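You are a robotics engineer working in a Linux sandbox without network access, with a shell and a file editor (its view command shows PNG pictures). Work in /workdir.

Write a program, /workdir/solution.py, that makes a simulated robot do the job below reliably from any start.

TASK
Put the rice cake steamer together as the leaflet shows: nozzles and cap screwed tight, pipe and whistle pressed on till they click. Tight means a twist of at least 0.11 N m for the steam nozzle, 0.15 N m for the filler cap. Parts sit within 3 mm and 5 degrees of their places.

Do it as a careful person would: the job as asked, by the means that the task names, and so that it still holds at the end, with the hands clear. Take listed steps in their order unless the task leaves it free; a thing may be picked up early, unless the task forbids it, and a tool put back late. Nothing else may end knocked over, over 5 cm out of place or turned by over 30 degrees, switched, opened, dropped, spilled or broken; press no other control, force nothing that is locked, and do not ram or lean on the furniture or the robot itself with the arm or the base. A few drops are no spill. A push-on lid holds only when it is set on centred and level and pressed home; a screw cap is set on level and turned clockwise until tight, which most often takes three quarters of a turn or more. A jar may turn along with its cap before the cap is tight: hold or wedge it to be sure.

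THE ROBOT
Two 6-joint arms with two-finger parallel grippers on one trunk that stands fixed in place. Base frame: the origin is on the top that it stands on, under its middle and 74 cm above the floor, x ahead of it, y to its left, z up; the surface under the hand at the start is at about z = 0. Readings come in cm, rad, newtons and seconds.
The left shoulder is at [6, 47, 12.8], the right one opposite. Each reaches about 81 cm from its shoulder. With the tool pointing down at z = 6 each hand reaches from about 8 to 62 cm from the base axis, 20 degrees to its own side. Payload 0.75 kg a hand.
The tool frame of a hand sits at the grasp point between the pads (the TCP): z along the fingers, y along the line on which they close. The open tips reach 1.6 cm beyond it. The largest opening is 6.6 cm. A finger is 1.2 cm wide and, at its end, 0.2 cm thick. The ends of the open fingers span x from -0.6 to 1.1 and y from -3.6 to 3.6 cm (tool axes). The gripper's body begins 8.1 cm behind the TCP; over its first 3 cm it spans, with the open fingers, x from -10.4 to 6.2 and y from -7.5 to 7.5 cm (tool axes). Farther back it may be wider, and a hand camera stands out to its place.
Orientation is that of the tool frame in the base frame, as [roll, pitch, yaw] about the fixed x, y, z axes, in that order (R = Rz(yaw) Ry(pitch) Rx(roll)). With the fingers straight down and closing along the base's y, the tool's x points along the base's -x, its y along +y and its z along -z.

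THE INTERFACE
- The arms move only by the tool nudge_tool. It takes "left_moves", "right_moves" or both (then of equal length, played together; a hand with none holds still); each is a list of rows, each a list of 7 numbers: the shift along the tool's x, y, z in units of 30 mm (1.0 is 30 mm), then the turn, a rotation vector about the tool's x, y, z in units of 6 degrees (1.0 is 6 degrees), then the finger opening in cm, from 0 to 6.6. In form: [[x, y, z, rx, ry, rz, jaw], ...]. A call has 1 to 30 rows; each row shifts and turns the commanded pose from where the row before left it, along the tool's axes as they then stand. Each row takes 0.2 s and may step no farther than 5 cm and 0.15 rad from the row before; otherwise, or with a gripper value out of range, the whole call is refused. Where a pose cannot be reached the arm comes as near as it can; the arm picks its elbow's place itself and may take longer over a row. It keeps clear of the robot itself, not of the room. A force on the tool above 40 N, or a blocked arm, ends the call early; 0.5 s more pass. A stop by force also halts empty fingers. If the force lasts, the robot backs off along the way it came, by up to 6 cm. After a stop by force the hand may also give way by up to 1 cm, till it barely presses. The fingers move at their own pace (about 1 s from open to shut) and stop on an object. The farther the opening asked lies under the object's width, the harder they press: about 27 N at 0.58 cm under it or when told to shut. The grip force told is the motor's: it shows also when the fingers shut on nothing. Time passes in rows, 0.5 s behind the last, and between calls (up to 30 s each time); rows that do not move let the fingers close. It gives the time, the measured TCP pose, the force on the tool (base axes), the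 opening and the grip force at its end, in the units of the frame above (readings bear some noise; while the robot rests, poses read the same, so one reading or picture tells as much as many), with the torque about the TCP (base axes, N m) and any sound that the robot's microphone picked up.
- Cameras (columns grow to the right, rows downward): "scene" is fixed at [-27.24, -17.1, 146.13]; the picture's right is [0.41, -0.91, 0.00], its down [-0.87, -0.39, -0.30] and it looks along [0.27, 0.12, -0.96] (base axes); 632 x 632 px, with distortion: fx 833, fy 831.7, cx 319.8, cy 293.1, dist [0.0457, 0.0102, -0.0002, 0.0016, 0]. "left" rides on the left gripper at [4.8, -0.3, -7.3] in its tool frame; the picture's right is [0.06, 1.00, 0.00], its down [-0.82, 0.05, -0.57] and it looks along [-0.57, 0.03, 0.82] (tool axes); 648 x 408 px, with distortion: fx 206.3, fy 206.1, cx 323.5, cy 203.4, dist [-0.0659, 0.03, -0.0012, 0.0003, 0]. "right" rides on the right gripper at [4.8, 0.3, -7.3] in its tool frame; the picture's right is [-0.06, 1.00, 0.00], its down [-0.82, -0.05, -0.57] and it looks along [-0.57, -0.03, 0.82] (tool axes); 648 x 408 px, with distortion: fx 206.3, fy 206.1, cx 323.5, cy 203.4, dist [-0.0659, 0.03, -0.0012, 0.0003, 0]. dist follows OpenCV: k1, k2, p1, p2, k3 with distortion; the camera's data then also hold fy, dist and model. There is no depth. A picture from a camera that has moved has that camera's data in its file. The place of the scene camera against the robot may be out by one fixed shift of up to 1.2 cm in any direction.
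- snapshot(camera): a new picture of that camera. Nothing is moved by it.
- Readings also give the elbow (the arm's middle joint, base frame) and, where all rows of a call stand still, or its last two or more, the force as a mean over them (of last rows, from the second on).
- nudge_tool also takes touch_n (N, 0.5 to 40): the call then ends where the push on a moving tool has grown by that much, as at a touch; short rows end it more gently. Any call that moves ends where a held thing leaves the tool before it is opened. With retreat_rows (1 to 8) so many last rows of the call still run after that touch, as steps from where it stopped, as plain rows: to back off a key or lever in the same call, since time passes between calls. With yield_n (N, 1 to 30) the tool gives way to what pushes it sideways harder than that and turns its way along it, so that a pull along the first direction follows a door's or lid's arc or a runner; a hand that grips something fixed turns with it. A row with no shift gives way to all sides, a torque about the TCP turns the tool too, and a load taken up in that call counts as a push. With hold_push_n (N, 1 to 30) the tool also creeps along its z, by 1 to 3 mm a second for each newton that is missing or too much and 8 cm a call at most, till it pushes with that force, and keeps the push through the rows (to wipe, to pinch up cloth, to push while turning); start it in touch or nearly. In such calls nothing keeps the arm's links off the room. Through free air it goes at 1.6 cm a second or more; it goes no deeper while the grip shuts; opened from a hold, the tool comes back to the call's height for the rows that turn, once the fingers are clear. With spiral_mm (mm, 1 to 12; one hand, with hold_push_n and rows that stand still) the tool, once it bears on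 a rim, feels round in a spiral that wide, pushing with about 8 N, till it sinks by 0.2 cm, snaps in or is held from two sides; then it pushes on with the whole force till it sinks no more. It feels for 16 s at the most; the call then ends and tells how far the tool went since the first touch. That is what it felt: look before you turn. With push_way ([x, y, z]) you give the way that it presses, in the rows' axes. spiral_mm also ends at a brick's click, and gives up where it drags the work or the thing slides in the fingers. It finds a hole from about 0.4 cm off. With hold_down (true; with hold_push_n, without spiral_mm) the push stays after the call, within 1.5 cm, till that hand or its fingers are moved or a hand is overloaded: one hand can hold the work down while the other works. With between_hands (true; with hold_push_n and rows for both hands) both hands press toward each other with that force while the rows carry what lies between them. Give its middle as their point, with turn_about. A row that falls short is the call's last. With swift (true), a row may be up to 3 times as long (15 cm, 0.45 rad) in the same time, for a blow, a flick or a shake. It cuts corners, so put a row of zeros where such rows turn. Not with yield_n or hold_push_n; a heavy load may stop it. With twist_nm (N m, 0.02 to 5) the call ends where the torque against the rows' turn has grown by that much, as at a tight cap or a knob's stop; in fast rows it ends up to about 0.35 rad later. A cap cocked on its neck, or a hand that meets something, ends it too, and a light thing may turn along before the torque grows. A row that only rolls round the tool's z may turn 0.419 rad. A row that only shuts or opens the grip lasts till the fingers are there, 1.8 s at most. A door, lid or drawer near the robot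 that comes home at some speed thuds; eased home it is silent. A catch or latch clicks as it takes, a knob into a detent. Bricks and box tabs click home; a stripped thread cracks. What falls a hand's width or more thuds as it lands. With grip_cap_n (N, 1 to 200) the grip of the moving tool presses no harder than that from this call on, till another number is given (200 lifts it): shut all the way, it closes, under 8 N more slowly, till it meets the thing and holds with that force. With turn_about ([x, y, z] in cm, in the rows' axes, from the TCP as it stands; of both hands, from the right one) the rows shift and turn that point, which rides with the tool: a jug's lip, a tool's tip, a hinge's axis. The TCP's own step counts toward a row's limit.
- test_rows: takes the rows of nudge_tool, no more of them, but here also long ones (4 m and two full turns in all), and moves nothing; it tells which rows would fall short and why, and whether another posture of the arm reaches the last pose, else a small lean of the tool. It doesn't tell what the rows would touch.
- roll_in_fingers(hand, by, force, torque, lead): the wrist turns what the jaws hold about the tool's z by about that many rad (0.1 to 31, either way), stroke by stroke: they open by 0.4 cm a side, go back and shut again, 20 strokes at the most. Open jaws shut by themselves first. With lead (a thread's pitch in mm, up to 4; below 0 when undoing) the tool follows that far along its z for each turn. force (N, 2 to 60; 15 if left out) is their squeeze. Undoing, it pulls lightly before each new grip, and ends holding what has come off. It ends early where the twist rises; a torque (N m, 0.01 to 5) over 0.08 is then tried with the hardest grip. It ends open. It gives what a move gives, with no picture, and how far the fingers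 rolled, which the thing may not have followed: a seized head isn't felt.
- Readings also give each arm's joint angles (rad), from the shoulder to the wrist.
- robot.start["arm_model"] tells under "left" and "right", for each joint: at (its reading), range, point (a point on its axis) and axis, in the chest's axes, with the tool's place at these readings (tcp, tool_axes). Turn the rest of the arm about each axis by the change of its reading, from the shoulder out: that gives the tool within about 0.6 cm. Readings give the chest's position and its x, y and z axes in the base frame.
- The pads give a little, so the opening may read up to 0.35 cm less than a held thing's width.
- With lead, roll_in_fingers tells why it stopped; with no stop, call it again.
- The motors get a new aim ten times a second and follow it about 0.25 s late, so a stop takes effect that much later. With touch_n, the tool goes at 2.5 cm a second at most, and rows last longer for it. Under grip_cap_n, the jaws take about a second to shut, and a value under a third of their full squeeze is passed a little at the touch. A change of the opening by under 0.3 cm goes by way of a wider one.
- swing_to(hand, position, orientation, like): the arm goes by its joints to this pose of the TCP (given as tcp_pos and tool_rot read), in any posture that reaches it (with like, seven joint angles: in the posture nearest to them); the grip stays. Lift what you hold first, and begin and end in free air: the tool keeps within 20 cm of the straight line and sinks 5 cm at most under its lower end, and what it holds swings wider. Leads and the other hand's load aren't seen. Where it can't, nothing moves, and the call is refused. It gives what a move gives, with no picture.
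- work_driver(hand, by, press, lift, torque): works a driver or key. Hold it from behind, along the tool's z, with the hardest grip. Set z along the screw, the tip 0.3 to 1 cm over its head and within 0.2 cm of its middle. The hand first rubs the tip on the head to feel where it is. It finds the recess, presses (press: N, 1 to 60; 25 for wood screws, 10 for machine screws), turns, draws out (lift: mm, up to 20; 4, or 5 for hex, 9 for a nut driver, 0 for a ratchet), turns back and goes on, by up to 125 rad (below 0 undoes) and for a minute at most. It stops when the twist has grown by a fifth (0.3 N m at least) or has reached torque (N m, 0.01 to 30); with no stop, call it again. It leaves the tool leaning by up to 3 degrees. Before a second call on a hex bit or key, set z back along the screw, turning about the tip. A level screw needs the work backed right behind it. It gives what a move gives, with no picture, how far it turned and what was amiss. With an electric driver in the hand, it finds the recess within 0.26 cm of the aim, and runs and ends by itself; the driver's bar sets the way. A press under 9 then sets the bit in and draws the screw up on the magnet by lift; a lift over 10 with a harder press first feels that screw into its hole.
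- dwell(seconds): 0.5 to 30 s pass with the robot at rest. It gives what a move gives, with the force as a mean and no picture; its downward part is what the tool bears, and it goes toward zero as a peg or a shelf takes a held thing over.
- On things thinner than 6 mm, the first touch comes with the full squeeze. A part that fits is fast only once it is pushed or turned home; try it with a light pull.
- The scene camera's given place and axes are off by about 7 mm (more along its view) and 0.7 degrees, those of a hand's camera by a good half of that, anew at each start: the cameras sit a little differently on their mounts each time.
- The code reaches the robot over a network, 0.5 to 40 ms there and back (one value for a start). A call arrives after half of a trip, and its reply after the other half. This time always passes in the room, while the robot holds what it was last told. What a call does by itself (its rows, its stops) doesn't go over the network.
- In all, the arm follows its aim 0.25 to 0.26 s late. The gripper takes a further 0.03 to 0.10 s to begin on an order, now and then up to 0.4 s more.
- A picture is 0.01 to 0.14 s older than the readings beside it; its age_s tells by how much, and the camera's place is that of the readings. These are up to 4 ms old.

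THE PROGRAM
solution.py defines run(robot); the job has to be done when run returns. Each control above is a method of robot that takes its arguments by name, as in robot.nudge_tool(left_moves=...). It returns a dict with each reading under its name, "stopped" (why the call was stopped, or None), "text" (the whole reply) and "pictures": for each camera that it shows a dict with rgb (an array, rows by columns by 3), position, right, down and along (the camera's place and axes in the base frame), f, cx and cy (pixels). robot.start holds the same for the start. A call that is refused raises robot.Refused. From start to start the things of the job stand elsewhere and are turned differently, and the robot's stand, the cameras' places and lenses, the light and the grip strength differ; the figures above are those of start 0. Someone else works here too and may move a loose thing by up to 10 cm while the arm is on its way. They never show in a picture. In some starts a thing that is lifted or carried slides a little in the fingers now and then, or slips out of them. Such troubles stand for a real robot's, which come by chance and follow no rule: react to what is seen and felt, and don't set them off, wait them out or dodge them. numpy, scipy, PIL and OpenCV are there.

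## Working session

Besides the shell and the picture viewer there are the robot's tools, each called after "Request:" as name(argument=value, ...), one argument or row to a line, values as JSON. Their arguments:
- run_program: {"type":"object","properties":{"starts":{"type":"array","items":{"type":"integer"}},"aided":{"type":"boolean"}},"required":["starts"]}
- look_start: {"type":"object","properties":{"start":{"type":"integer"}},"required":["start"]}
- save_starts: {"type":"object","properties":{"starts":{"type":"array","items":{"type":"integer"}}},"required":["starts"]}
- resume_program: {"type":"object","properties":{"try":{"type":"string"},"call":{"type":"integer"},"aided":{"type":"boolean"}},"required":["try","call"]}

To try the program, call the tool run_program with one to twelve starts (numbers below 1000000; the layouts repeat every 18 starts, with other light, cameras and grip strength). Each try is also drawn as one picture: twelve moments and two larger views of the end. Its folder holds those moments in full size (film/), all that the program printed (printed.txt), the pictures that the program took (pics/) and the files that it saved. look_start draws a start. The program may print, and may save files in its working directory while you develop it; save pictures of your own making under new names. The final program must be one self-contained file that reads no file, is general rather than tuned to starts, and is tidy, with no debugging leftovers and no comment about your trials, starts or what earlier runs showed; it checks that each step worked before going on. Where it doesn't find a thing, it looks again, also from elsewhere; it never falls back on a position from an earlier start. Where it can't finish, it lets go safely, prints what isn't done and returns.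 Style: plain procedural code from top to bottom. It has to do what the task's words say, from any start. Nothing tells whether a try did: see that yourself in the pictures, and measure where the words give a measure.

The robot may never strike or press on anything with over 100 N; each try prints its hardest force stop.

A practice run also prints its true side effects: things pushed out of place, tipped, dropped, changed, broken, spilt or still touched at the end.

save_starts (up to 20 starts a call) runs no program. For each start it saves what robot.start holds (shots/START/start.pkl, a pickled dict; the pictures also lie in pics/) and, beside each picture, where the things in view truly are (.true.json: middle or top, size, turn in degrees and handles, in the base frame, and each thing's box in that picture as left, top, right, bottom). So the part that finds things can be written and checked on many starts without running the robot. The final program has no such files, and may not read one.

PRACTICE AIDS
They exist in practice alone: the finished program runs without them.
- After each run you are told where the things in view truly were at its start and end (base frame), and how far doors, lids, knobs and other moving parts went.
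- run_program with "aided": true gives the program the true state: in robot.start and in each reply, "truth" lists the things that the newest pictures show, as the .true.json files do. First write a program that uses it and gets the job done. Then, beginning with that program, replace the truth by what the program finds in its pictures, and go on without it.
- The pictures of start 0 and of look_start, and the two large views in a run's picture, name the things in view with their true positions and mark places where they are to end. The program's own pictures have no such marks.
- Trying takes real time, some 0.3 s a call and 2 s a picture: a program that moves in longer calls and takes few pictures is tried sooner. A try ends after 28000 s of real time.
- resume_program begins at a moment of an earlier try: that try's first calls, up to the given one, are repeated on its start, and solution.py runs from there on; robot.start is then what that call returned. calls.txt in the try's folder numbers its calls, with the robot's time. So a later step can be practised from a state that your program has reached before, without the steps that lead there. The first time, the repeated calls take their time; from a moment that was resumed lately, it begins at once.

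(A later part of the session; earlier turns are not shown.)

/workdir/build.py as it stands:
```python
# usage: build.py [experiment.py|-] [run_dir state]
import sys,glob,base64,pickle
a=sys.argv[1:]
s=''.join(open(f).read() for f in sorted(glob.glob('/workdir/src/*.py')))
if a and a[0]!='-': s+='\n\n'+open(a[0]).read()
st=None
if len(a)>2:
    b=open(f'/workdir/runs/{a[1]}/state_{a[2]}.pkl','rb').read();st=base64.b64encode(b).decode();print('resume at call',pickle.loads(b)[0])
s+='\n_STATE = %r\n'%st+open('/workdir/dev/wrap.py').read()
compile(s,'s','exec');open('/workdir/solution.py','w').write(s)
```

```bash
cd /workdir; sed -n 1,350p src/e_steps.py
```

```text
# ---------------------------------------------------------------- looking round

# Poses of the left hand to look from (x, y, z, yaw, lean); the right hand's are their mirror image.
MAT_VIEWS = [(24, 29, 22, 0, 0), (20, 30, 17, -50, 20), (20, 24, 20, -90, -15), (10, 24, 19, -90, -15),
             (7, 27, 18, -140, 0)]
BOILER_VIEWS = [(17, 4, 22, -90, 0), (16, -2, 19, -80, 0), (19, 0, 19, -45, 0), (17, 5, 19, 0, 0),
                (18, 5, 19, -135, 10), (15, 0, 19, -90, 25)]
WIDER_VIEWS = [(30, 40, 20, 0, 0), (28, 32, 20, -90, -10), (22, 38, 22, 40, 0), (14, 30, 22, -90, -20),
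               (12, 16, 22, -90, -20), (25, 16, 24, -70, -20), (26, 4, 26, -80, -10), (12, 6, 26, -90, -10)]


def station(arm, x, y, z, yaw, lean=0):
    return frame([x, y * arm["side"], z], pointing(yaw * arm["side"], lean))


def park(arm):
    pose = station(arm, 24, 36, 26, -30)
    if world["boiler"] is None:
        move(arm, pose)
    else:
        travel(arm, pose)


def take_over(arm):
    """Only one hand works at a time; the other waits out of the way."""
    if world["busy"] != arm["hand"]:
        park(arms[world["busy"]])
    world["busy"] = arm["hand"]


def survey(arm):
    """Calibrates an arm, and finds the boiler and the parts on that arm's side."""
    known = world["boiler"]
    take_over(arm)
    for extra in (0, 2, 4):
        views = []
        for place in MAT_VIEWS + BOILER_VIEWS:
            move(arm, raised(station(arm, *place), extra))
            views.append(look(arm))
        parts = solve_survey(arm, views[:len(MAT_VIEWS)], views[len(MAT_VIEWS):], STOCK[arm["hand"]])
        if parts is not None:
            if known is not None and norm((known - world["boiler"])[:2, 3]) < 4:
                arm["base"], world["boiler"] = known @ inv(world["boiler"]), known
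                for part in parts:
                    part["foot"] = apply(arm["base"], part["foot"])
            world["parts"] += parts
            trace("survey", [(p["kind"], p["foot"][:2].round(1).tolist()) for p in parts])
            return
    raise Trouble("the boiler was not found")


def tour(arm, places):
    """Pictures from those of the places that the hand can get to, lifted clear of all that stands about."""
    take_over(arm)
    for place in places:
        poses = (raised(station(arm, *place), up) for up in range(0, 13, 2))
        pose = next((pose for pose in poses if gaps(arm, [pose, raised(pose, -2)], arm["width"]).min() > 2), None)
        if pose is not None and allowed(arm, [pose]):
            travel(arm, pose)
            yield look(arm)


def find_boiler(arm):
    for view in tour(arm, BOILER_VIEWS + WIDER_VIEWS):
        match = match_boiler(view, 0.03)
        if match:
            trace("boiler found again", (match[0] - world["boiler"])[:2, 3])
            world["boiler"] = match[0]
            return view
    raise Trouble("the boiler was not found")


def track_boiler(view, seat):
    """Corrects the boiler's pose from what shows on it about where it was, mainly from the thing at the seat.
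    Returns how many things were seen, whether that one was, and how far the seat has shifted."""
    model, seen, weights = [], [], []
    for fitting in in_sight():
        hit = norm(foot_of(fitting) - view["eye"][:3, 3]) < 28 and locate(view, fitting["kind"], foot_of(fitting), 1)
        if hit and hit.quality > 0.42:
            model.append(complex(*foot_of(fitting)[:2]))
            seen.append(complex(*hit.foot[:2]))
            weights.append(10 if norm(fitting["at"][:2] - seat[:2]) < 1 else 1)
    trace("  boiler", ["%s%.2f%+.2fj" % ("*" * (w > 1), (b - a).real, (b - a).imag) for a, b, w in zip(model, seen, weights)])
    if not model:
        return 0, False, np.inf
    model, seen, weights = np.array(model), np.array(seen), np.array(weights)
    a, b = np.average(model, weights=weights), np.average(seen, weights=weights)
    angle = np.angle(np.vdot(model - a, weights * (seen - b)) + 10)
    origin = b - np.exp(1j * angle) * a
    world["boiler"] = planar(origin.real, origin.imag, angle) @ world["boiler"]
    return len(model), weights.max() > 1, abs(b - a)


def missing(hand):
    """How many parts of each kind from that hand's side are neither on the boiler nor at a known place."""
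    known = [thing.get("part", thing["kind"]) for thing in world["parts"] + world["fittings"]]
    return {kind: count - known.count(kind) for kind, count in STOCK[hand].items() if count > known.count(kind)}


def close_ups(arm, thing):
    """Pictures of a thing from several sides."""
    x, y, z = middle_of(thing) * [1, arm["side"], 1] + [0, 2, height(thing["kind"]) / 2 + 6]
    return tour(arm, [(x, y, z, yaw, lean) for yaw, lean in ((-90, 20), (-50, 20), (-130, 10), (0, 10))])


def search(views, kind, least):
    """Looks into the places where a part of a kind seems to be, and notes the best find of at least that merit."""
    standing = gather(views, {kind: 2}, levels, 0.5, world["parts"] + world["fittings"])
    finds = []
    for place in [middle_of(part) for part in standing] + list(suspects(views, kind)[:25]):
        finds.append(examine(views, kind, place))
        if finds[-1]["merit"] > 0.62:
            break
    for part in sorted(finds, key=lambda part: -part["merit"])[:2]:
        trace("  suspect", kind, middle_of(part), part.get("axis"), "%.2f" % part["merit"], "of", len(finds))
        if part["merit"] > 0.45 and (part["merit"] <= 0.62 or "axis" in part):
            world["parts"].append(part)
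            nearer = list(close_ups(nearest_arm(part), part))
            forget(part)
            part = examine(nearer + views, kind, middle_of(part))
        if part["merit"] > least:
            trace("found", kind, middle_of(part), part.get("axis"), "%.2f" % part["merit"])
            world["parts"].append(part)
            return True
    return False


def take_stock(hand):
    """Checks the places of the loose parts on one side, and searches ever more widely for those that are gone."""
    arm, other = arms[hand], arms["left" if hand == "right" else "right"]
    views = list(tour(arm, MAT_VIEWS))
    for part in [part for part in world["parts"] if part["kind"] in STOCK[hand]]:
        hits = [hit for hit in (locate(view, part["kind"], part["foot"], 0.6) for view in views) if hit]
        if "axis" not in part and sum(hit.quality ** 3 for hit in hits) > 0.2:
            part["foot"] = max(hits, key=lambda hit: hit.quality).foot
        else:
            forget(part)
    trace("stock: missing", missing(hand))
    for arm, places, least in ((arm, [], 0.55), (arm, WIDER_VIEWS, 0.52), (other, WIDER_VIEWS[4:] + MAT_VIEWS, 0.46)):
        if missing(hand):
            views += tour(arm, places)
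        for kind, count in missing(hand).items():
            while count and search(views, kind, least):
                count -= 1


def forget(part):
    world["parts"] = [other for other in world["parts"] if other is not part]


# ---------------------------------------------------------------- picking up

LEANS, STEEP_LEANS = (0, 15, 25, -15, 35, -25), (-35, 45, -45, 55, -55, 65, -65, 75, -75, 85, -85)


def on_rib(part):
    return part["kind"] == "ring" and "axis" not in part and MAT + 0.4 < part["foot"][2] < DECK - 1


def slanted(part, lean):
    """Whether the hand comes and goes along its fingers rather than straight down and up."""
    return "axis" in part or lean not in LEANS


def grasp_pose(part, yaw, lean=0, back=0, along=0.35):
    """yaw and lean count from the part's axis. along: where that axis crosses the ends of the pads, on the tool's x."""
    r, tip, _ = GRIPS[part["kind"]]
    tip = -0.1 if on_rib(part) else tip + 0.5 * np.sin(np.radians(abs(lean)))
    past = np.sign(lean) * min(0.35, 0.3 * r) * (lean not in LEANS)
    pose = pose_of(part) @ frame(pointing(yaw) @ [-past, 0, -tip], pointing(yaw, lean)) @ frame([-along, 0, -1.55])
    return pose @ frame([0, 0, -back]) if slanted(part, lean) else raised(pose, back)


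def opening_for(kind):
    return 2 * GRIPS[kind][0] + 1.2


def clearance(kind):
    """How far the fingers must rise from their grip to be clear of the part."""
    return height(kind) - GRIPS[kind][1] + 1.5


def reaches(arm, kind, foot, lean):
    """Whether the hand gets a part to a place at that lean without stretching."""
    way = foot - arm["points"][1]
    pose = grasp_pose(dict(kind=kind, foot=foot + [0, 0, 4]), np.degrees(np.arctan2(way[1], way[0])), abs(lean))
    return norm(reach_of(arm, pose)) < 57


def grasp_yaw(arm, part, lean, margin):
    """The best yaw for a grasp that keeps the fingertips off what the part rests on and has not failed before."""
    kind, yaws = part["kind"], YAWS
    if on_rib(part):
        places = np.array([p["foot"][:2] for p in world["parts"] if p["kind"] in STOCK["right"]])
        row = np.linalg.eigh(np.cov(places.T))[1][:, 1]
        yaws = yaws[abs(np.cos(np.radians(yaws)) * row[0] + np.sin(np.radians(yaws)) * row[1]) < 0.72]
    elif "axis" in part:
        tips = np.vstack([finger(side, opening_for(kind)) for side in (-1, 1)])
        lowest = min(apply(pose_of(part), circle(r, z, 24))[:, 2].min() for r, z in SHAPES[kind]["wall"])
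        yaws = [yaw for yaw in yaws if apply(grasp_pose(part, yaw, lean), tips)[:, 2].min() > lowest]
    yaws = [yaw for yaw in yaws if all(norm(grasp_pose(part, yaw, lean) - pose) > 0.6 for pose in world["tried"])]
    return best_yaw(arm, lambda yaw: [grasp_pose(part, yaw, lean, back) for back in (clearance(kind) + 1.5, 0)],
                    opening_for(kind), [part], yaws, margin)


def spare_spots(kind):
    """Free spots on the boiler to set a part down on, those that lie best for both hands first."""
    spots = [np.array([x, y, DECK]) for x in (3.5, 0.5) for y in np.arange(-10.5, 11, 1.5)]
    spots = [spot for spot in spots
             if all(norm((apply(world["boiler"], spot) - foot_of(thing))[:2]) > radius(kind) + radius(thing["kind"]) + 1.5
                    for thing in world["fittings"] + world["parts"])]
    return sorted(spots, key=lambda spot: abs(apply(world["boiler"], spot)[1]))


def fetch(kind, seat):
    """Picks up a part of a kind so that the hand can take it to its seat, by way of a spare spot if need be."""
    parts = sorted((part for part in world["parts"] if part["kind"] == kind),
                   key=lambda part: (part["foot"][2] < DECK - 1, "axis" not in part, -part["foot"][0]))
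    for margin, goal, part in product((0.8, 0.2), [seat] + spare_spots(kind)[:1], parts):
        either_end = kind in TUBES and part.get("axis", UP)[2] < 0.3
        for lean, arm, _ in product(LEANS + STEEP_LEANS * ("axis" in part or margin < 0.5), arms.values(),
                                    range(1 + either_end)):
            if either_end:
                part.update(foot=part["foot"] + height(kind) * part["axis"], axis=-part["axis"])
            if reaches(arm, kind, part["foot"], lean) and reaches(arm, kind, apply(world["boiler"], goal), lean):
                yaw = grasp_yaw(arm, part, lean, margin)
                if yaw is not None:
                    return pick(arm, part, yaw, lean)
    world["tried"] = []
    raise Trouble("no %s was found within reach" % kind)


def pick(arm, part, yaw, lean):
    kind, askew = part["kind"], "axis" in part
    trace("pick", kind, part["foot"].round(1), part.get("axis"), arm["hand"], "yaw", yaw, "lean", lean)
    take_over(arm)
    world["tried"].append(grasp_pose(part, yaw, lean))
    arm["jaw"] = opening_for(kind)
    travel(arm, grasp_pose(part, yaw, lean, clearance(kind) + 3.5))
    for back, leeway, precision in ((clearance(kind), 0.7, (0.15, 0.3)), (0, 0.3, (0.08, 0.12))):
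        hit = locate(look(arm), kind, part["foot"], axis=part.get("axis"))
        trace("  seen", hit and (hit.foot - part["foot"], hit.axis, np.round(hit[2:], 2)))
        if hit is None or norm(hit.foot - part["foot"]) > leeway * (1 + slanted(part, lean)):
            raise Trouble("the %s is not where it was" % kind)
        part.update(dict(foot=hit.foot, axis=hit.axis) if askew else dict(foot=hit.foot))
        settle(arm, grasp_pose(part, yaw, lean, back), *precision)
    set_jaw(arm, 0, GRIPS[kind][2])
    if not grips(arm, kind):
        raise Trouble("the fingers did not close on the %s" % kind)
    part.update(grip=inv(tool_now(arm)) @ pose_of(part), quality=0)
    arm["held"], world["tried"] = part, []
    if slanted(part, lean):
        go(arm, raised(tool_now(arm), 2), raised(tool_now(arm), 2) @ frame([0, 0, -4]), pace=1)
    else:
        go(arm, raised(tool_now(arm), 3), pace=1)
    measure_grip(arm, look(arm), pushed=askew)


def grips(arm, kind):
    return abs(arm["width"] + 0.1 - 2 * GRIPS[kind][0]) < 0.3


def measure_grip(arm, view, pushed=False):
    """Measures how the held part sits in the fingers. It may have slid down, or been pushed up and swung."""
    part = arm["held"]
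    kind, slack = part["kind"], np.array([0.1, 0.1, 0.1, 0.025, 0.02, 0])
    known, pads = view["tool"] @ part["grip"], view["tool"] @ frame([0.35, 0, 1])
    pose, quality, _ = fit([view], kind, known, slack, WIDE)
    if quality < max(0.42, 0.88 * part["quality"]):
        slides = -np.arange(0.4, max(clearance(kind) - 1.5, 1.3), 0.4)
        changes = product((-0.4, 0, 0.4, 0.8), (-0.2, -0.1, 0, 0.1, 0.2)) if pushed else product(slides, [0])
        for rise, swing in changes:
            guess = raised(pads @ frame([0, 0, 0], turn([0, swing, 0])) @ inv(pads) @ known, rise)
            other, merit, _ = fit([view], kind, guess, slack, WIDE)
            merit -= 0.03 + 0.05 * abs(rise) + 0.3 * abs(swing)
            if merit > quality:
                pose, quality = other, merit
    grip = inv(view["tool"]) @ pose
    trace("  grip", grip[:3, 3] - part["grip"][:3, 3], np.degrees(grip[:2, 2] - part["grip"][:2, 2]).round(1), "q %.2f w %.2f" % (quality, arm["width"]))
    if quality < 0.3 or not grips(arm, kind):
        raise Trouble("the %s does not sit in the fingers" % kind)
    part.update(grip=grip, quality=quality)


# ---------------------------------------------------------------- putting on

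def holding_pose(part, seat, yaw, up=0):
    """The tool pose that has the held part upright, so far above a place on the boiler."""
    R = tipping(pointing(yaw) @ part["grip"][:3, 2]).T @ pointing(yaw)
    return frame(apply(world["boiler"], seat) + [0, 0, up] - R @ part["grip"][:3, 3], R)


def held_foot(arm):
    return apply(inv(world["boiler"]) @ tool_now(arm), arm["held"]["grip"][:3, 3])


def entry_height(seat):
    """How far above its seat a part meets the end of what it goes onto."""
    return max([seat[2]] + [thing["at"][2] + height(thing["kind"]) for thing in stack(seat)]) - seat[2]


def past_held(arm, view):
    blot(view, hull(arm["held"]["kind"], view["tool"] @ arm["held"]["grip"]))
    return view


def viewing_shift(arm, seat):
    """The shift of the hand from above a seat, in its own axes, that best shows what stands there."""
    above = holding_pose(arm["held"], seat, 0, entry_height(seat) + 3)

    def merit(shift):
        view = past_held(arm, view_from(arm, frame(shift) @ above, arm["width"]))
        free = [sample(view["free"], contour(view, thing["kind"], pose_of(thing))[1]).mean() for thing in stack(seat)[-1:]]
        return min(free + [0.97]) - 0.025 * norm(shift)

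    return frame(above[:3, :3].T @ max(product(range(-8, 5), (0, 2, 4), [0]), key=merit))


def carry(arm, seat):
    """Brings the held part to above a place on the boiler. Returns the hand's yaw, or None if it has no room there."""
    part, below, entry = arm["held"], stack(seat), entry_height(seat)
    aside, yaws = viewing_shift(arm, seat), YAWS

    def viewing(yaw):
        return holding_pose(part, seat, yaw, entry + 3) @ aside

    for attempt in range(5):
        yaw = best_yaw(arm, lambda yaw: [holding_pose(part, seat, yaw, entry + 2), viewing(yaw),
                                         holding_pose(part, seat, yaw)], arm["width"] + 1, below, yaws)
        if yaw is None:
            return None
        travel(arm, viewing(yaw))
        view = look(arm)
        measure_grip(arm, view)
        count, seen, shift = track_boiler(past_held(arm, view), seat)
        if count == 0 and (below or not attempt):
            find_boiler(arm)
        elif count == 0 or shift < 0.5 and (seen or count > 2 or not below or attempt > 1):
            go(arm, holding_pose(part, seat, yaw, entry + 2), pace=1.5)
            return yaw
        if below and not seen and attempt < 2:
            yaws = yaws[abs(yaws - yaw) > 20]
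    raise Trouble("the place of the %s is not in sight" % part["kind"])


def hover(arm, seat, yaw, pushed=False):
    """Centres the held part just above what it is to go onto."""
    for _ in range(3):
```

```bash
cd /workdir; sed -n 351,700p src/e_steps.py; cat t66.py
```

```text
        pose = holding_pose(arm["held"], seat, yaw, entry_height(seat) + 0.5)
        settle(arm, pose, 0.06, 0.15)
        measure_grip(arm, look(arm), pushed)
        if norm((holding_pose(arm["held"], seat, yaw, entry_height(seat) + 0.5) - pose)[:3, 3]) < 0.07:
            return


def engage(arm, seat, yaw):
    """Gets a snug part over the end of what it goes onto; where it bears on a rim, it feels round for the way."""
    part, entry = arm["held"], entry_height(seat)

    def entered():
        return held_foot(arm)[2] < seat[2] + max(entry - 0.36, 0.25)

    for _ in range(3):
        before = held_foot(arm) - seat
        dip(arm, held_foot(arm)[2] - seat[2] - max(entry - 0.75, -0.2))
        trace("  dip", before, held_foot(arm) - seat, "entry %.2f" % entry, world["heard"])
        if not entered():
            down = (-tool_now(arm)[2, :3]).tolist()
            note(call("nudge_tool", **{arm["hand"] + "_moves": [[0] * 7] * 3}, hold_push_n=3, spiral_mm=3, push_way=down))
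            aim_afresh(arm)
            if not clicked():
                measure_grip(arm, look(arm), pushed=True)
            trace("  spiral", held_foot(arm) - seat, world["heard"])
        if entered() or clicked():
            return
        go(arm, holding_pose(part, seat, yaw, entry + 1), pace=0.6)
        hover(arm, seat, yaw, pushed=True)
    raise Trouble("the %s does not go on" % part["kind"])


def lower(arm, seat, yaw):
    """Lowers the held part onto a seat; one that clicks is pressed as hard as the grip allows."""
    part = arm["held"]
    kind = part["kind"]
    clicks = kind in CLICKING and bool(stack(seat))
    hover(arm, seat, yaw)
    world["heard"] = ""
    if kind in SNUG and stack(seat):
        engage(arm, seat, yaw)
    tips = apply(holding_pose(part, seat, yaw), finger(1, arm["width"]))[:, 2].min()
    up = max(-0.15, DECK + 0.15 - tips)
    for push in (1, 4, 8) if clicks else (1,):
        if not clicked():
            go(arm, holding_pose(part, seat, yaw, up), pace=0.3, push=push)
            trace("  push", push, held_foot(arm) - seat, world["heard"])
    if clicks and clicked():
        return
    measure_grip(arm, look(arm), pushed=True)
    tilt = norm((tool_now(arm) @ part["grip"])[:2, 2])
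    trace("  lowered", held_foot(arm) - seat, "to %.2f tilt %.2f" % (up, tilt), world["heard"])
    if held_foot(arm)[2] > seat[2] + max(up, 0) + (0.7 if clicks else 0.35) or tilt > 0.12:
        raise Trouble("the %s did not go home" % kind)


def clicked():
    return "snap" in world["heard"] or "click" in world["heard"]


def nearest_arm(fitting):
    """The arm that gets straight down onto a fitting best; the one at work keeps it if there is little in it."""
    return min(arms.values(), key=lambda arm: (not reaches(arm, fitting["kind"], foot_of(fitting), 0),
               norm(foot_of(fitting) - arm["points"][1]) - 8 * (arm["hand"] == world["busy"])))


def press(fitting):
    """Presses on the top of a part with the fingertips, ever harder until it clicks."""
    kind, seat = fitting["kind"], fitting["seat"]
    arm = nearest_arm(fitting)

    def pose_at(yaw, up):
        return frame(foot_of(fitting) + [0, 0, height(kind) + up], pointing(yaw)) @ frame([-0.35, 0, -1.55])

    take_over(arm)
    yaw = best_yaw(arm, lambda yaw: [pose_at(yaw, 3), pose_at(yaw, 0)], 1, stack(seat), YAWS)
    if yaw is None:
        raise Trouble("the hand has no room to press the %s" % kind)
    arm["jaw"] = 3
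    travel(arm, pose_at(yaw, 3))
    track_boiler(look(arm), seat)
    set_jaw(arm, 2 * SHAPES[kind]["bore"])
    settle(arm, pose_at(yaw, 1.1), 0.05, 0.15)
    world["heard"] = ""
    for depth in (1.5, 0.5, 0.5, 0.4, 0.4):
        reply = dip(arm, depth)
        trace("  press", (tool_now(arm) - pose_at(yaw, 0))[:3, 3], reply[arm["hand"] + "_contact_force"], world["heard"])
        if clicked():
            break
    go(arm, pose_at(yaw, 3), pace=0.8)
    if not clicked():
        raise Trouble("the %s did not click" % kind)


def let_go(arm):
    part = arm["held"]
    part["foot"] = apply(tool_now(arm), part["grip"][:3, 3])
    part.pop("axis", None)
    set_jaw(arm, opening_for(part["kind"]))
    arm["held"] = None
    go(arm, raised(tool_now(arm), clearance(part["kind"]) + 1), pace=1.2)


def shows(view, fitting):
    hit = locate(view, fitting["kind"], foot_of(fitting), 1)
    trace("  sits", fitting["kind"], hit and ((hit.foot - foot_of(fitting))[:2], np.round(hit[2:], 2)))
    return bool(hit) and hit.quality > 0.42 and hit.colour > 0.4


def sits(arm, fitting):
    """Whether a picture shows the fitting at its place: from where the hand is, else from elsewhere."""
    return shows(look(arm), fitting) or any(shows(view, fitting) for view in close_ups(arm, fitting))


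def put_on(step):
    """Gets a part onto its seat, setting it down for a new grip first if the hand cannot get there as it holds it."""
    kind = step["part"]
    seat = step["at"] = step["seat"] + [0, 0, THREADS[kind][0] if kind in THREADS else 0]
    for _ in range(2):
        if not arms[world["busy"]]["held"]:
            fetch(kind, seat)
        arm = arms[world["busy"]]
        part = arm["held"]
        for goal in [seat] + spare_spots(kind):
            yaw = carry(arm, goal)
            if yaw is not None:
                break
        else:
            raise Trouble("the hand has no room at the place of the %s" % kind)
        lower(arm, goal, yaw)
        let_go(arm)
        if goal is seat:
            step.update(turned=0, fast=clicked() if kind in CLICKING else kind not in THREADS)
            placed = kind in CLICKING and step["fast"] or sits(arm, step)
            forget(part)
            if placed:
                return world["fittings"].append(step)
            break
        part["foot"][2] = DECK
    raise Trouble("the %s does not show at its place" % kind)


def draw_back(kind):
    """After a trouble: draws back, with the part only if the fingers really have it."""
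    arm = arms[world["busy"]]
    if arm["held"]:
        set_jaw(arm, 0, GRIPS[kind][2])
        if not grips(arm, kind):
            forget(arm["held"])
            arm["held"] = None
    if not arm["held"]:
        set_jaw(arm, min(6.6, max(arm["width"] + 0.6, opening_for(kind))))
    up = next((up for up in (5, 3, 1) if norm(reach_of(arm, raised(tool_now(arm), up))) < 59.5), 0)
    move(arm, raised(tool_now(arm), up), pace=1)


# ---------------------------------------------------------------- screwing

STROKE, THREAD = 180, 1080  # degrees that the wrist turns at a time, and that a thread takes


def stroke(arm, pose, fitting):
    """Turns a gripped part clockwise by up to a stroke. Returns whether it has come down onto its seat."""
    kind, seat, start, q = fitting["kind"], fitting["seat"], arm["q"][5], posture(arm, pose)
    first = fitting["turned"] == 0
    way = np.sign(posture(arm, raised(pose, -0.5)) - q) * [0, 1, 0, 0, 0, 0] * first
    rolls = start + arm["clockwise"] * np.radians(np.r_[np.arange(9, STROKE, 9), STROKE, STROKE])
    reply = send(arm, [np.r_[(q + lead(arm, q, way, 2 * first))[:5], roll] for roll in rolls], twist_nm=0.1)
    fitting["turned"] += np.degrees(arm["q"][5] - start) * arm["clockwise"]
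    fitting["at"] = seat + [0, 0, THREADS[kind][0] * max(0, 1 - fitting["turned"] / THREAD)]
    seen, quality, _ = fit([look(arm)], kind, frame(foot_of(fitting)), np.array([0.2, 0.2, 0.3, 0.02, 0.02, 0]), WIDE)
    trace("  stroke %.0f" % fitting["turned"], apply(inv(world["boiler"]), seen[:3, 3]) - seat, "q %.2f" % quality, reply[arm["hand"] + "_ft_torque"][2], world["heard"])
    if quality > 0.45:
        world["boiler"] = frame((seen[:3, 3] - foot_of(fitting)) * [0.7, 0.7, 0]) @ world["boiler"]
    down = seen[2, 3] < seat[2] + 0.2 or fitting["turned"] > 0.9 * THREAD
    return bool(reply["stopped"] and down) or fitting["turned"] > 1.06 * THREAD


def nip(arm, torque):
    """Turns a gripped part on by small steps. Returns whether its twist has risen well over the given one."""
    command, start = inverse(arm, arm["aim"], arm["q"]), tool_now(arm)
    for _ in range(25):
        command[5] += arm["clockwise"] * np.radians(2)
        twist = send(arm, [command] * 2)[arm["hand"] + "_ft_torque"][2]
        if norm((tool_now(arm) - start)[:3, 3]) > 0.3:
            break
        if twist > torque + 0.17:  # the wrist's own friction shows in the reading
            trace("  nip", _, twist, world["heard"])
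            return True
    trace("  nip FAILED", _, twist, (tool_now(arm) - start)[:3, 3])
    return False


def screw(fitting):
    """Turns a part that rests on its thread until it is down on its seat and resists."""
    kind, seat = fitting["kind"], fitting["seat"]
    arm = nearest_arm(fitting)

    def pose_at(yaw):
        return grasp_pose(fitting, yaw, along=0)

    take_over(arm)
    yaw = best_yaw(arm, lambda yaw: [raised(pose_at(yaw), 4)] + [pose_at(yaw - d) for d in range(0, STROKE + 1, 30)],
                   opening_for(kind), stack(seat), YAWS)
    if yaw is None:
        raise Trouble("the hand has no room to turn the %s" % kind)
    arm["jaw"] = opening_for(kind)
    travel(arm, raised(pose_at(yaw), clearance(kind) + 1))
    if track_boiler(look(arm), seat)[0] == 0:
        raise Trouble("the %s is not in sight" % kind)
    seated = False
    for _ in range(16):
        settle(arm, pose_at(yaw), 0.08, 0.15)
        set_jaw(arm, 0, 25 if seated else 18)
        if not grips(arm, kind):
            raise Trouble("the fingers did not close on the %s" % kind)
        tight = seated and nip(arm, THREADS[kind][1])
        seated = not seated and stroke(arm, pose_at(yaw), fitting)
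        set_jaw(arm, opening_for(kind))
        if tight:
            fitting["at"] = seat
            go(arm, raised(tool_now(arm), clearance(kind) + 1), pace=1.2)
            return
    raise Trouble("the %s does not get tight" % kind)


# ---------------------------------------------------------------- the job

def fitted(step):
    return any(fitting is step for fitting in world["fittings"])


def undone(steps):
    return [step for step in steps if not (fitted(step) and step["fast"])]


def unfit(step):
    world["fittings"] = [fitting for fitting in world["fittings"] if fitting is not step]


def inspect(arm):
    """Looks the boiler over. Moulds and lids, which only stand on it, count as lost where they do not show."""
    view = find_boiler(arm)
    for fitting in in_sight():
        while fitting["kind"] in STOCK["left"] and not (shows(view, fitting) or sits(arm, fitting)):
            trace("LOST", fitting["kind"], fitting["at"])
            unfit(fitting)
            fitting = stack(fitting["at"])[-1]


def recover(step):
    """After a trouble: finds out anew where the boiler is, and whether the part is in the hand, in place or loose."""
    kind = step["part"]
    hand, arm = "left" if kind in STOCK["left"] else "right", arms[world["busy"]]
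    draw_back(kind)
    if not arm["held"]:
        inspect(arm)
        placed = (fitted(step) or kind in missing(hand)) and sits(arm, step)
        unfit(step)
        world["fittings"] += [step] * placed
        if missing(hand) or not placed:
            take_stock(hand)


def assemble(steps):
    """Does the first step that is not done, over and over, until a last look shows all parts in place."""
    step, troubles, troubled = steps[0], 0, False
    while troubles < 10:
        try:
            if troubled:
                recover(step)
                troubled = False
            if not undone(steps):
                inspect(arms[world["busy"]])
                if not undone(steps):
                    return
                take_stock("left")
            step = undone(steps)[0]
            mark("s%d" % (len(steps) - len(undone(steps))))
            if not fitted(step):
                put_on(step)
            if not step["fast"]:
                (screw if step["part"] in THREADS else press)(step)
                step["fast"] = True
            troubles = max(troubles - 2, 0)
        except Trouble as trouble:
            print("Trouble:", trouble)
            trace("TROUBLE", trouble)
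            troubles, troubled = troubles + 1, True
    raise Trouble("the %s could not be put on" % step["part"])


def withdraw():
    """Sets down what the hand still holds, and takes the hand away."""
    arm = arms[world["busy"]]
    try:
        if arm["held"]:
            draw_back(arm["held"]["kind"])
        for spot in spare_spots(arm["held"]["kind"]) if arm["held"] else []:
            yaw = carry(arm, spot)
            if yaw is not None:
                lower(arm, spot, yaw)
                let_go(arm)
                break
    except Trouble as trouble:
        print("The part could not be set down properly:", trouble)
    try:
        set_jaw(arm, min(6.6, arm["width"] + 1))
        arm["held"] = None
        park(arm)
    except Trouble as trouble:
        print("The hand could not be withdrawn:", trouble)


def run(robot):
    set_up(robot)
    steps = [dict(part=kind, kind="ringed neck" if kind == "ring" else kind, seat=np.r_[place, DECK + level],
                  at=np.r_[place, DECK + level], turned=0, fast=kind not in (*THREADS, *CLICKING)) for kind, place, level in JOB]
    try:
        for arm in arms.values():
            aim_afresh(arm)
            park(arm)
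        for hand in ("left", "right"):
            survey(arms[hand])
        for hand in ("right", "left"):
            if missing(hand):
                take_stock(hand)
        assemble(steps)
    except Trouble as trouble:
        print("Stopped: %s. Not done: %s." % (trouble, ", ".join(step["part"] for step in undone(steps)) or "nothing"))
        trace("GAVE UP", trouble)
    withdraw()
# viewing shifts for all kinds and leans
from dev.off import *
G=program();arm,v=shot(G,'033_start30',675);W=G['world'];F=[f for f in W['fittings'] if 'part' not in f]
steps=[dict(part=k,kind='ringed neck' if k=='ring' else k,at=np.r_[p,8.42+l]) for k,p,l in G['JOB']]
for i in (0,1,2,6,7,8,12):
    W['fittings']=F+steps[:i];k=steps[i]['part'];seat=steps[i]['at']+[0,0,G['THREADS'].get(k,[0])[0]];out=[]
    for lean in (-75,-45,-25,0,15,25,35,45,55,75):
        p=dict(kind=k,foot=np.zeros(3));p['grip']=np.linalg.inv(G['grasp_pose'](p,0,lean));arm['held']=p;arm['width']=2*G['GRIPS'][k][0]
        above=G['holding_pose'](p,seat,0,G['entry_height'](seat)+3);S=G['viewing_shift'](arm,seat)
        vw=G['past_held'](arm,G['view_from'](arm,above@S,arm['width']));t=G['stack'](seat)[-1]
        fr=G['sample'](vw['free'],G['contour'](vw,t['kind'],G['pose_of'](t))[1]).mean()
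        out.append('%d:(%d,%d)%.2f'%(lean,*np.round(above[:3,:3]@S[:3,3])[:2],fr))
    print(k,*out)
```

```bash
cd /workdir; python3 - <<'E'
from dev.ed import *
sub('e_steps.py',("product(range(-8, 5), (0, 2, 4), [0])","product(range(-10, 7), (0, 2, 4, 6), (0, 3))"))
E
python3 t66.py
```

```text
ring -75:(-2,0)1.00 -45:(-4,0)1.00 -25:(2,4)1.00 0:(2,2)1.00 15:(2,0)1.00 25:(1,0)1.00 35:(0,0)1.00 45:(0,0)1.00 55:(0,0)1.00 75:(0,0)1.00
cap -75:(-2,0)1.00 -45:(-4,0)1.00 -25:(3,4)0.99 0:(2,2)0.97 15:(2,0)1.00 25:(1,0)1.00 35:(0,0)1.00 45:(0,0)1.00 55:(0,0)1.00 75:(-2,0)1.00
nozzle -75:(-1,0)1.00 -45:(-2,2)1.00 -25:(4,0)1.00 0:(2,0)1.00 15:(1,0)1.00 25:(0,0)1.00 35:(0,0)1.00 45:(0,0)1.00 55:(0,0)1.00 75:(0,0)1.00
pipe -75:(0,0)1.00 -45:(-1,0)1.00 -25:(2,0)1.00 0:(1,0)1.00 15:(0,0)1.00 25:(0,0)1.00 35:(0,0)1.00 45:(0,0)1.00 55:(-1,0)1.00 75:(-5,0)1.00
whistle -75:(0,0)1.00 -45:(-2,0)1.00 -25:(2,2)1.00 0:(1,0)1.00 15:(0,0)1.00 25:(0,0)1.00 35:(0,0)1.00 45:(-2,0)1.00 55:(-4,0)1.00 75:(-10,0)0.98
mould -75:(-2,2)0.99 -45:(-4,2)1.00 -25:(3,6)1.00 0:(3,2)1.00 15:(2,2)1.00 25:(0,2)1.00 35:(-1,4)0.97 45:(-4,6)1.00 55:(-6,6)1.00 75:(-10,6)0.72
lid -75:(-4,0)0.80 -45:(6,6)0.89 -25:(3,6)1.00 0:(3,2)1.00 15:(2,2)0.95 25:(0,4)0.98 35:(-3,4)0.98 45:(-5,6)1.00 55:(-7,6)1.00 75:(-1,0)0.62
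```

```bash
cd /workdir; python3 build.py -; python3 -m pyflakes solution.py 2>&1 | head; cat sum.py; cat seg.sh
```

```text
python3.13: No module named pyflakes
# summary of the last batch: troubles and outliers only
import sys,glob,os,re
runs=sorted(os.listdir('runs'));b=sys.argv[1] if len(sys.argv)>1 else runs[-1][:3]
for d in [r for r in runs if r.startswith(b)]:
    L=open(f'runs/{d}/trace.txt').read().split('\n');step='-';out=[]
    for l in L:
        m=re.search(r'mark (\w+)',l)
        if m: step=m.group(1)
        if re.search('TROUBLE|GAVE|CRASH|END|stock|found again|unsettled|Error|spiral|press',l) or 'STOPPED' in l and 'torque grew' not in l: out.append(step+' '+l.strip()[:130])
    print(d,'|',' '.join("/".join(l.split()[2:4]) for l in L if " nip " in l));print('\n'.join('    '+o for o in out[:int(sys.argv[2]) if len(sys.argv)>2 else 10]))
#!/bin/bash
awk "/mark $2\$/{f=1} /mark $3\$/{f=0} f" /workdir/runs/$1/trace.txt | cut -c1-150
```

Request:
run_program(
  starts=[38,39,40,41],
  aided=true,
)

```text
start 38: the program ran to its end; ended at 1417 s after 935 calls; force stops 0; side effects: none; picture: runs/035_start38/film.png
truly, at the start (base frame, cm): boiler middle [17.7, 2.1, 5.1], turned -90.0 degrees; bamboo mould middle [27.6, 33.4, 4.3], turned 85.0 degrees; mould lid middle [26.9, 25.4, 2.4], turned 85.0 degrees; bamboo mould middle [20.3, 34.1, 4.3], turned 85.0 degrees; mould lid middle [19.5, 26.1, 2.4], turned 85.0 degrees; bamboo mould middle [12.9, 34.8, 4.3], turned 85.0 degrees; mould lid middle [12.2, 26.8, 2.4], turned 85.0 degrees; bamboo mould middle [6.8, 33.2, 4.3], turned 78.0 degrees; mould lid middle [4.8, 27.5, 2.4], turned 85.0 degrees; sealing ring middle [3.7, -28.5, 1.9], turned 90.0 degrees; steam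 nozzle middle [25.9, -20.5, 2.1], turned 90.0 degrees; steam nozzle middle [18.5, -20.5, 2.1], turned 90.0 degrees; steam nozzle middle [11.1, -20.5, 2.1], turned 90.0 degrees; steam nozzle middle [3.7, -20.5, 2.1], turned 90.0 degrees; filler cap middle [11.1, -28.5, 1.8], turned 90.0 degrees; whistle pipe middle [25.9, -28.5, 4.1], turned 90.0 degrees
truly, at the end (base frame, cm): boiler middle [17.6, 2.2, 5.1], turned -89.0 degrees; bamboo mould middle [14.3, -7.7, 13.1], turned 60.0 degrees; mould lid middle [14.3, -7.6, 17.4], turned 49.0 degrees; bamboo mould middle [14.2, -1.1, 13.1], turned -16.0 degrees; mould lid middle [14.2, -1.0, 17.4], turned 61.0 degrees; bamboo mould middle [14.2, 5.5, 13.1], turned 75.0 degrees; mould lid middle [14.2, 5.5, 17.4], turned 133.0 degrees; bamboo mould middle [14.1, 12.1, 13.1], turned 101.0 degrees; mould lid middle [14.1, 12.0, 17.4], turned 151.0 degrees; sealing ring middle [21.5, 8.9, 8.7], turned -58.0 degrees; steam nozzle middle [14.1, 12.1, 9.7], turned 137.0 degrees; steam nozzle middle [14.2, 5.5, 9.7], turned 98.0 degrees; steam nozzle middle [14.3, -1.1, 9.7], turned 49.0 degrees; steam nozzle middle [14.3, -7.7, 9.7], turned 26.0 degrees; filler cap middle [21.5, 8.9, 9.9], turned 5.0 degrees; whistle pipe middle [21.7, -4.3, 11.7], turned 114.0 degrees

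start 39: the program ran to its end; ended at 1406 s after 779 calls; force stops 0; side effects: none; picture: runs/035_start39/film.png
truly, at the start (base frame, cm): boiler middle [16.7, 2.5, 5.1], turned -84.0 degrees; bamboo mould middle [26.2, 34.8, 4.3], turned 89.0 degrees; mould lid middle [26.1, 26.8, 2.4], turned 89.0 degrees; bamboo mould middle [18.8, 34.9, 4.3], turned 89.0 degrees; mould lid middle [18.7, 26.9, 2.4], turned 89.0 degrees; bamboo mould middle [11.4, 35.0, 4.3], turned 89.0 degrees; mould lid middle [11.3, 27.0, 2.4], turned 89.0 degrees; bamboo mould middle [4.8, 33.0, 4.3], turned 73.0 degrees; mould lid middle [3.9, 27.2, 2.4], turned 89.0 degrees; sealing ring middle [3.7, -28.5, 1.9], turned 90.0 degrees; steam nozzle middle [25.9, -20.5, 2.1], turned 90.0 degrees; steam nozzle middle [18.5, -20.5, 2.1], turned 90.0 degrees; steam nozzle middle [11.1, -20.5, 2.1], turned 90.0 degrees; steam nozzle middle [3.7, -20.5, 2.1], turned 90.0 degrees; filler cap middle [11.1, -28.5, 1.8], turned 90.0 degrees; whistle pipe middle [25.9, -28.5, 4.1], turned 90.0 degrees
truly, at the end (base frame, cm): boiler middle [16.7, 2.5, 5.1], turned -84.0 degrees; bamboo mould middle [14.4, -7.7, 13.1], turned 60.0 degrees; mould lid middle [14.5, -7.7, 17.4], turned 53.0 degrees; bamboo mould middle [13.7, -1.1, 13.1], turned 72.0 degrees; mould lid middle [13.8, -1.1, 17.4], turned 65.0 degrees; bamboo mould middle [13.0, 5.4, 13.1], turned 134.0 degrees; mould lid middle [13.0, 5.4, 17.4], turned 132.0 degrees; bamboo mould middle [12.3, 11.9, 13.1], turned 103.0 degrees; mould lid middle [12.4, 12.0, 17.4], turned 155.0 degrees; sealing ring middle [19.9, 9.4, 8.7], turned -60.0 degrees; steam nozzle middle [12.2, 12.0, 9.7], turned 151.0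 degrees; steam nozzle middle [13.0, 5.4, 9.7], turned 81.0 degrees; steam nozzle middle [13.7, -1.1, 9.7], turned 55.0 degrees; steam nozzle middle [14.4, -7.7, 9.7], turned 47.0 degrees; filler cap middle [20.0, 9.5, 9.9], turned 152.0 degrees; whistle pipe middle [21.4, -3.6, 11.7], turned 72.0 degrees

start 40: the program ran to its end; ended at 1391 s after 807 calls; force stops 0; side effects: none; picture: runs/035_start40/film.png
truly, at the start (base frame, cm): boiler middle [15.0, 3.3, 5.1], turned -85.0 degrees; bamboo mould middle [28.7, 35.9, 4.3], turned 91.0 degrees; mould lid middle [28.8, 27.9, 2.4], turned 91.0 degrees; bamboo mould middle [21.3, 35.9, 4.3], turned 91.0 degrees; mould lid middle [21.4, 27.9, 2.4], turned 91.0 degrees; bamboo mould middle [13.9, 35.8, 4.3], turned 91.0 degrees; mould lid middle [14.0, 27.8, 2.4], turned 91.0 degrees; bamboo mould middle [8.3, 33.6, 4.3], turned 87.0 degrees; mould lid middle [6.6, 27.7, 2.4], turned 91.0 degrees; sealing ring middle [6.6, -30.6, 1.9], turned 98.0 degrees; steam nozzle middle [27.5, -19.6, 2.1], turned 98.0 degrees; steam nozzle middle [20.2, -20.6, 2.1], turned 98.0 degrees; steam nozzle middle [12.8, -21.7, 2.1], turned 98.0 degrees; steam nozzle middle [5.5, -22.7, 2.1], turned 98.0 degrees; filler cap middle [14.0, -29.6, 1.8], turned 98.0 degrees; whistle pipe middle [28.6, -27.5, 4.1], turned 98.0 degrees
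truly, at the end (base frame, cm): boiler middle [15.2, 3.2, 5.1], turned -86.0 degrees; bamboo mould middle [12.5, -7.0, 13.1], turned 49.0 degrees; mould lid middle [12.6, -6.9, 17.4], turned 49.0 degrees; bamboo mould middle [12.1, -0.3, 13.1], turned 175.0 degrees; mould lid middle [12.1, -0.3, 17.4], turned 60.0 degrees; bamboo mould middle [11.5, 6.3, 13.1], turned -177.0 degrees; mould lid middle [11.4, 6.3, 17.4], turned 121.0 degrees; bamboo mould middle [11.1, 12.9, 13.1], turned 124.0 degrees; mould lid middle [11.0, 13.0, 17.4], turned 150.0 degrees; sealing ring middle [18.7, 10.0, 8.7], turned -145.0 degrees; steam nozzle middle [11.1, 12.8, 9.7], turned 153.0 degrees; steam nozzle middle [11.6, 6.2, 9.7], turned 128.0 degrees; steam nozzle middle [12.0, -0.3, 9.7], turned 80.0 degrees; steam nozzle middle [12.5, -6.9, 9.7], turned 42.0 degrees; filler cap middle [18.7, 10.1, 9.9], turned 17.0 degrees; whistle pipe middle [19.7, -3.1, 11.7], turned 10.0 degrees

start 41: the program ran to its end; ended at 1409 s after 816 calls; force stops 0; side effects: none; picture: runs/035_start41/film.png
truly, at the start (base frame, cm): boiler middle [16.5, 2.5, 5.1], turned -82.0 degrees; bamboo mould middle [28.8, 34.4, 4.3], turned 92.0 degrees; mould lid middle [29.0, 26.4, 2.4], turned 92.0 degrees; bamboo mould middle [21.4, 34.2, 4.3], turned 92.0 degrees; mould lid middle [21.6, 26.2, 2.4], turned 92.0 degrees; bamboo mould middle [14.0, 33.9, 4.3], turned 92.0 degrees; mould lid middle [14.2, 25.9, 2.4], turned 92.0 degrees; bamboo mould middle [6.6, 33.7, 4.3], turned 92.0 degrees; mould lid middle [6.8, 25.7, 2.4], turned 92.0 degrees; sealing ring middle [3.7, -28.5, 1.9], turned 90.0 degrees; steam nozzle middle [25.9, -20.5, 2.1], turned 90.0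 degrees; steam nozzle middle [18.5, -20.5, 2.1], turned 90.0 degrees; steam nozzle middle [11.1, -20.5, 2.1], turned 90.0 degrees; steam nozzle middle [3.7, -20.5, 2.1], turned 90.0 degrees; filler cap middle [11.1, -28.5, 1.8], turned 90.0 degrees; whistle pipe middle [25.9, -28.5, 4.1], turned 90.0 degrees
truly, at the end (base frame, cm): boiler middle [16.6, 2.3, 5.1], turned -83.0 degrees; bamboo mould middle [14.4, -7.8, 13.1], turned 80.0 degrees; mould lid middle [14.5, -7.8, 17.4], turned 50.0 degrees; bamboo mould middle [13.6, -1.4, 13.1], turned 88.0 degrees; mould lid middle [13.5, -1.3, 17.4], turned 122.0 degrees; bamboo mould middle [12.9, 5.3, 13.1], turned 86.0 degrees; mould lid middle [13.0, 5.3, 17.4], turned 104.0 degrees; bamboo mould middle [12.1, 11.8, 13.1], turned 121.0 degrees; mould lid middle [12.2, 11.9, 17.4], turned 122.0 degrees; sealing ring middle [19.8, 9.4, 8.7], turned -152.0 degrees; steam nozzle middle [12.1, 11.7, 9.7], turned 136.0 degrees; steam nozzle middle [12.9, 5.2, 9.7], turned 127.0 degrees; steam nozzle middle [13.6, -1.4, 9.7], turned 54.0 degrees; steam nozzle middle [14.4, -7.9, 9.7], turned 33.0 degrees; filler cap middle [19.8, 9.3, 9.9], turned 16.0 degrees; whistle pipe middle [21.4, -3.8, 11.7], turned 16.0 degrees
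Trouble: the mould did not go home
```

```bash
cd /workdir; python3 sum.py 035 12; grep -n -B14 -A25 TROUBLE runs/035_start41/trace.txt | cut -c1-160 | head -70
```

```text
035_start38 | 1/0.33 8/0.31 9/0.33 10/0.33 8/0.53
    - 66 stock: missing {'mould': 1}
    s2 212   spiral [-0.12 -0.12 -0.08]
    s15 925 boiler found again [-0.04 -0.03]
    s15 935 END real 2005 cpu 54
035_start39 | 5/0.33 5/0.39 5/0.3 4/0.29 11/0.34
    - 66 stock: missing {'mould': 1}
    s0 91   spiral [0.06 0.26 0.27]
    s3 296   spiral [ 0.1   0.08 -0.08]
    s7 577   spiral [ 0.11  0.07 -0.  ] snap
    s15 769 boiler found again [-0.05  0.01]
    s15 779 END real 1905 cpu 50
035_start40 | 3/0.35 4/0.31 4/0.47 4/0.31 13/0.35
    - 66 stock: missing {'mould': 2}
    s6 553   spiral [ 0.    0.12 -0.11] snap
    s15 793 boiler found again [-0.04 -0.03]
    s15 807 END real 1888 cpu 54
035_start41 | 2/0.37 8/0.4 5/0.29 9/0.3 5/0.32
    s8 616 TROUBLE the mould did not go home
    s15 810 boiler found again [0.   0.02]
    s15 816 END real 1929 cpu 51
152- 589   dip [ 0.03 -0.07  1.51] [0.07 0.04 0.3 ] entry 1.10 
153- 590   push 1 [0.02 0.04 0.06] snap
154- 592 == mark s8
155- 593 pick mould [29.8 35.1  0.8] None left yaw -42 lean 15
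156- 596   seen (array([ 0.02, -0.01, -0.  ]), array([0., 0., 1.]), array([0.69, 1.  , 0.92]))
157- 599   seen (array([ 0.03, -0.04,  0.  ]), array([0., 0., 1.]), array([0.69, 1.  , 0.9 ]))
158- 603   grip [ 0.03 -0.1   0.01] [-0.1  0.3] q 0.68 w 3.92
159- 604   travel [19.1 -7.8 20.4] room 1.0 2
160- 606   grip [ 0.   -0.02  0.01] [-0.1  0.2] q 0.71 w 3.91
161- 606   boiler ['*0.01+0.05j', '0.02+0.03j']
162- 614   grip [ 0.06  0.01 -0.02] [-0.6 -0.1] q 0.70 w 3.91
163- 615   push 1 [-0.12  0.14  0.43] 
164- 616   grip [-0.09 -0.01  0.02] [1.  0.1] q 0.66 w 3.91
165- 616   lowered [-0.08  0.06  0.44] to -0.15 tilt 0.02 
166: 616 TROUBLE the mould did not go home
167- 618 == mark s8
168- 619   travel [19.1 -7.8 20.4] room 1.1 1
169- 621   grip [-0.12 -0.    0.03] [ 1.3 -0. ] q 0.72 w 3.91
170- 621   boiler ['*-0.02-0.02j', '-0.02-0.03j']
171- 626   grip [ 0.02  0.   -0.01] [-0.1 -0. ] q 0.67 w 3.91
172- 627   push 1 [-0.03  0.08  0.05] 
173- 628   grip [ 0.01 -0.01 -0.01] [-0.  0.] q 0.63 w 3.91
174- 628   lowered [-0.04  0.08  0.05] to -0.15 tilt 0.00 
175- 631   sits mould (array([0.06, 0.07]), array([0.68, 1.  , 0.83]))
176- 631 == mark s9
177- 632 pick mould [22.4 34.7  0.8] None left yaw -36 lean 0
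178- 634   seen (array([-0.01, -0.02, -0.  ]), array([0., 0., 1.]), array([0.72, 1.  , 0.81]))
179- 637   seen (array([0.02, 0.01, 0.  ]), array([0., 0., 1.]), array([0.69, 1.  , 0.84]))
180- 641   grip [ 0.   -0.04 -0.07] [-0.   0.3] q 0.69 w 3.96
181- 644   grip [-0.01 -0.01  0.03] [-0.1  0.1] q 0.69 w 3.96
182- 644   boiler ['-0.02+0.02j', '*0.00+0.05j']
183- 651   grip [ 0.01  0.01 -0.01] [-0.  -0.1] q 0.67 w 3.96
184- 652   push 1 [-0.16 -0.12 -0.21] 
185- 653   grip [ 0.06  0.01 -0.25] [-0.6 -0.1] q 0.67 w 3.93
186- 653   lowered [-0.19 -0.06  0.04] to -0.15 tilt 0.01 
187- 656   sits mould (array([-0.08, -0.09]), array([0.72, 1.  , 0.78]))
188- 656 == mark s10
189- 657 pick mould [15.  34.4  0.8] None left yaw -54 lean 0
190- 659   seen (array([-0.  ,  0.01, -0.  ]), array([0., 0., 1.]), array([0.73, 1.  , 0.76]))
191- 662   seen (array([ 0.02, -0.03,  0.  ]), array([0., 0., 1.]), array([0.65, 1.  , 0.88]))
```

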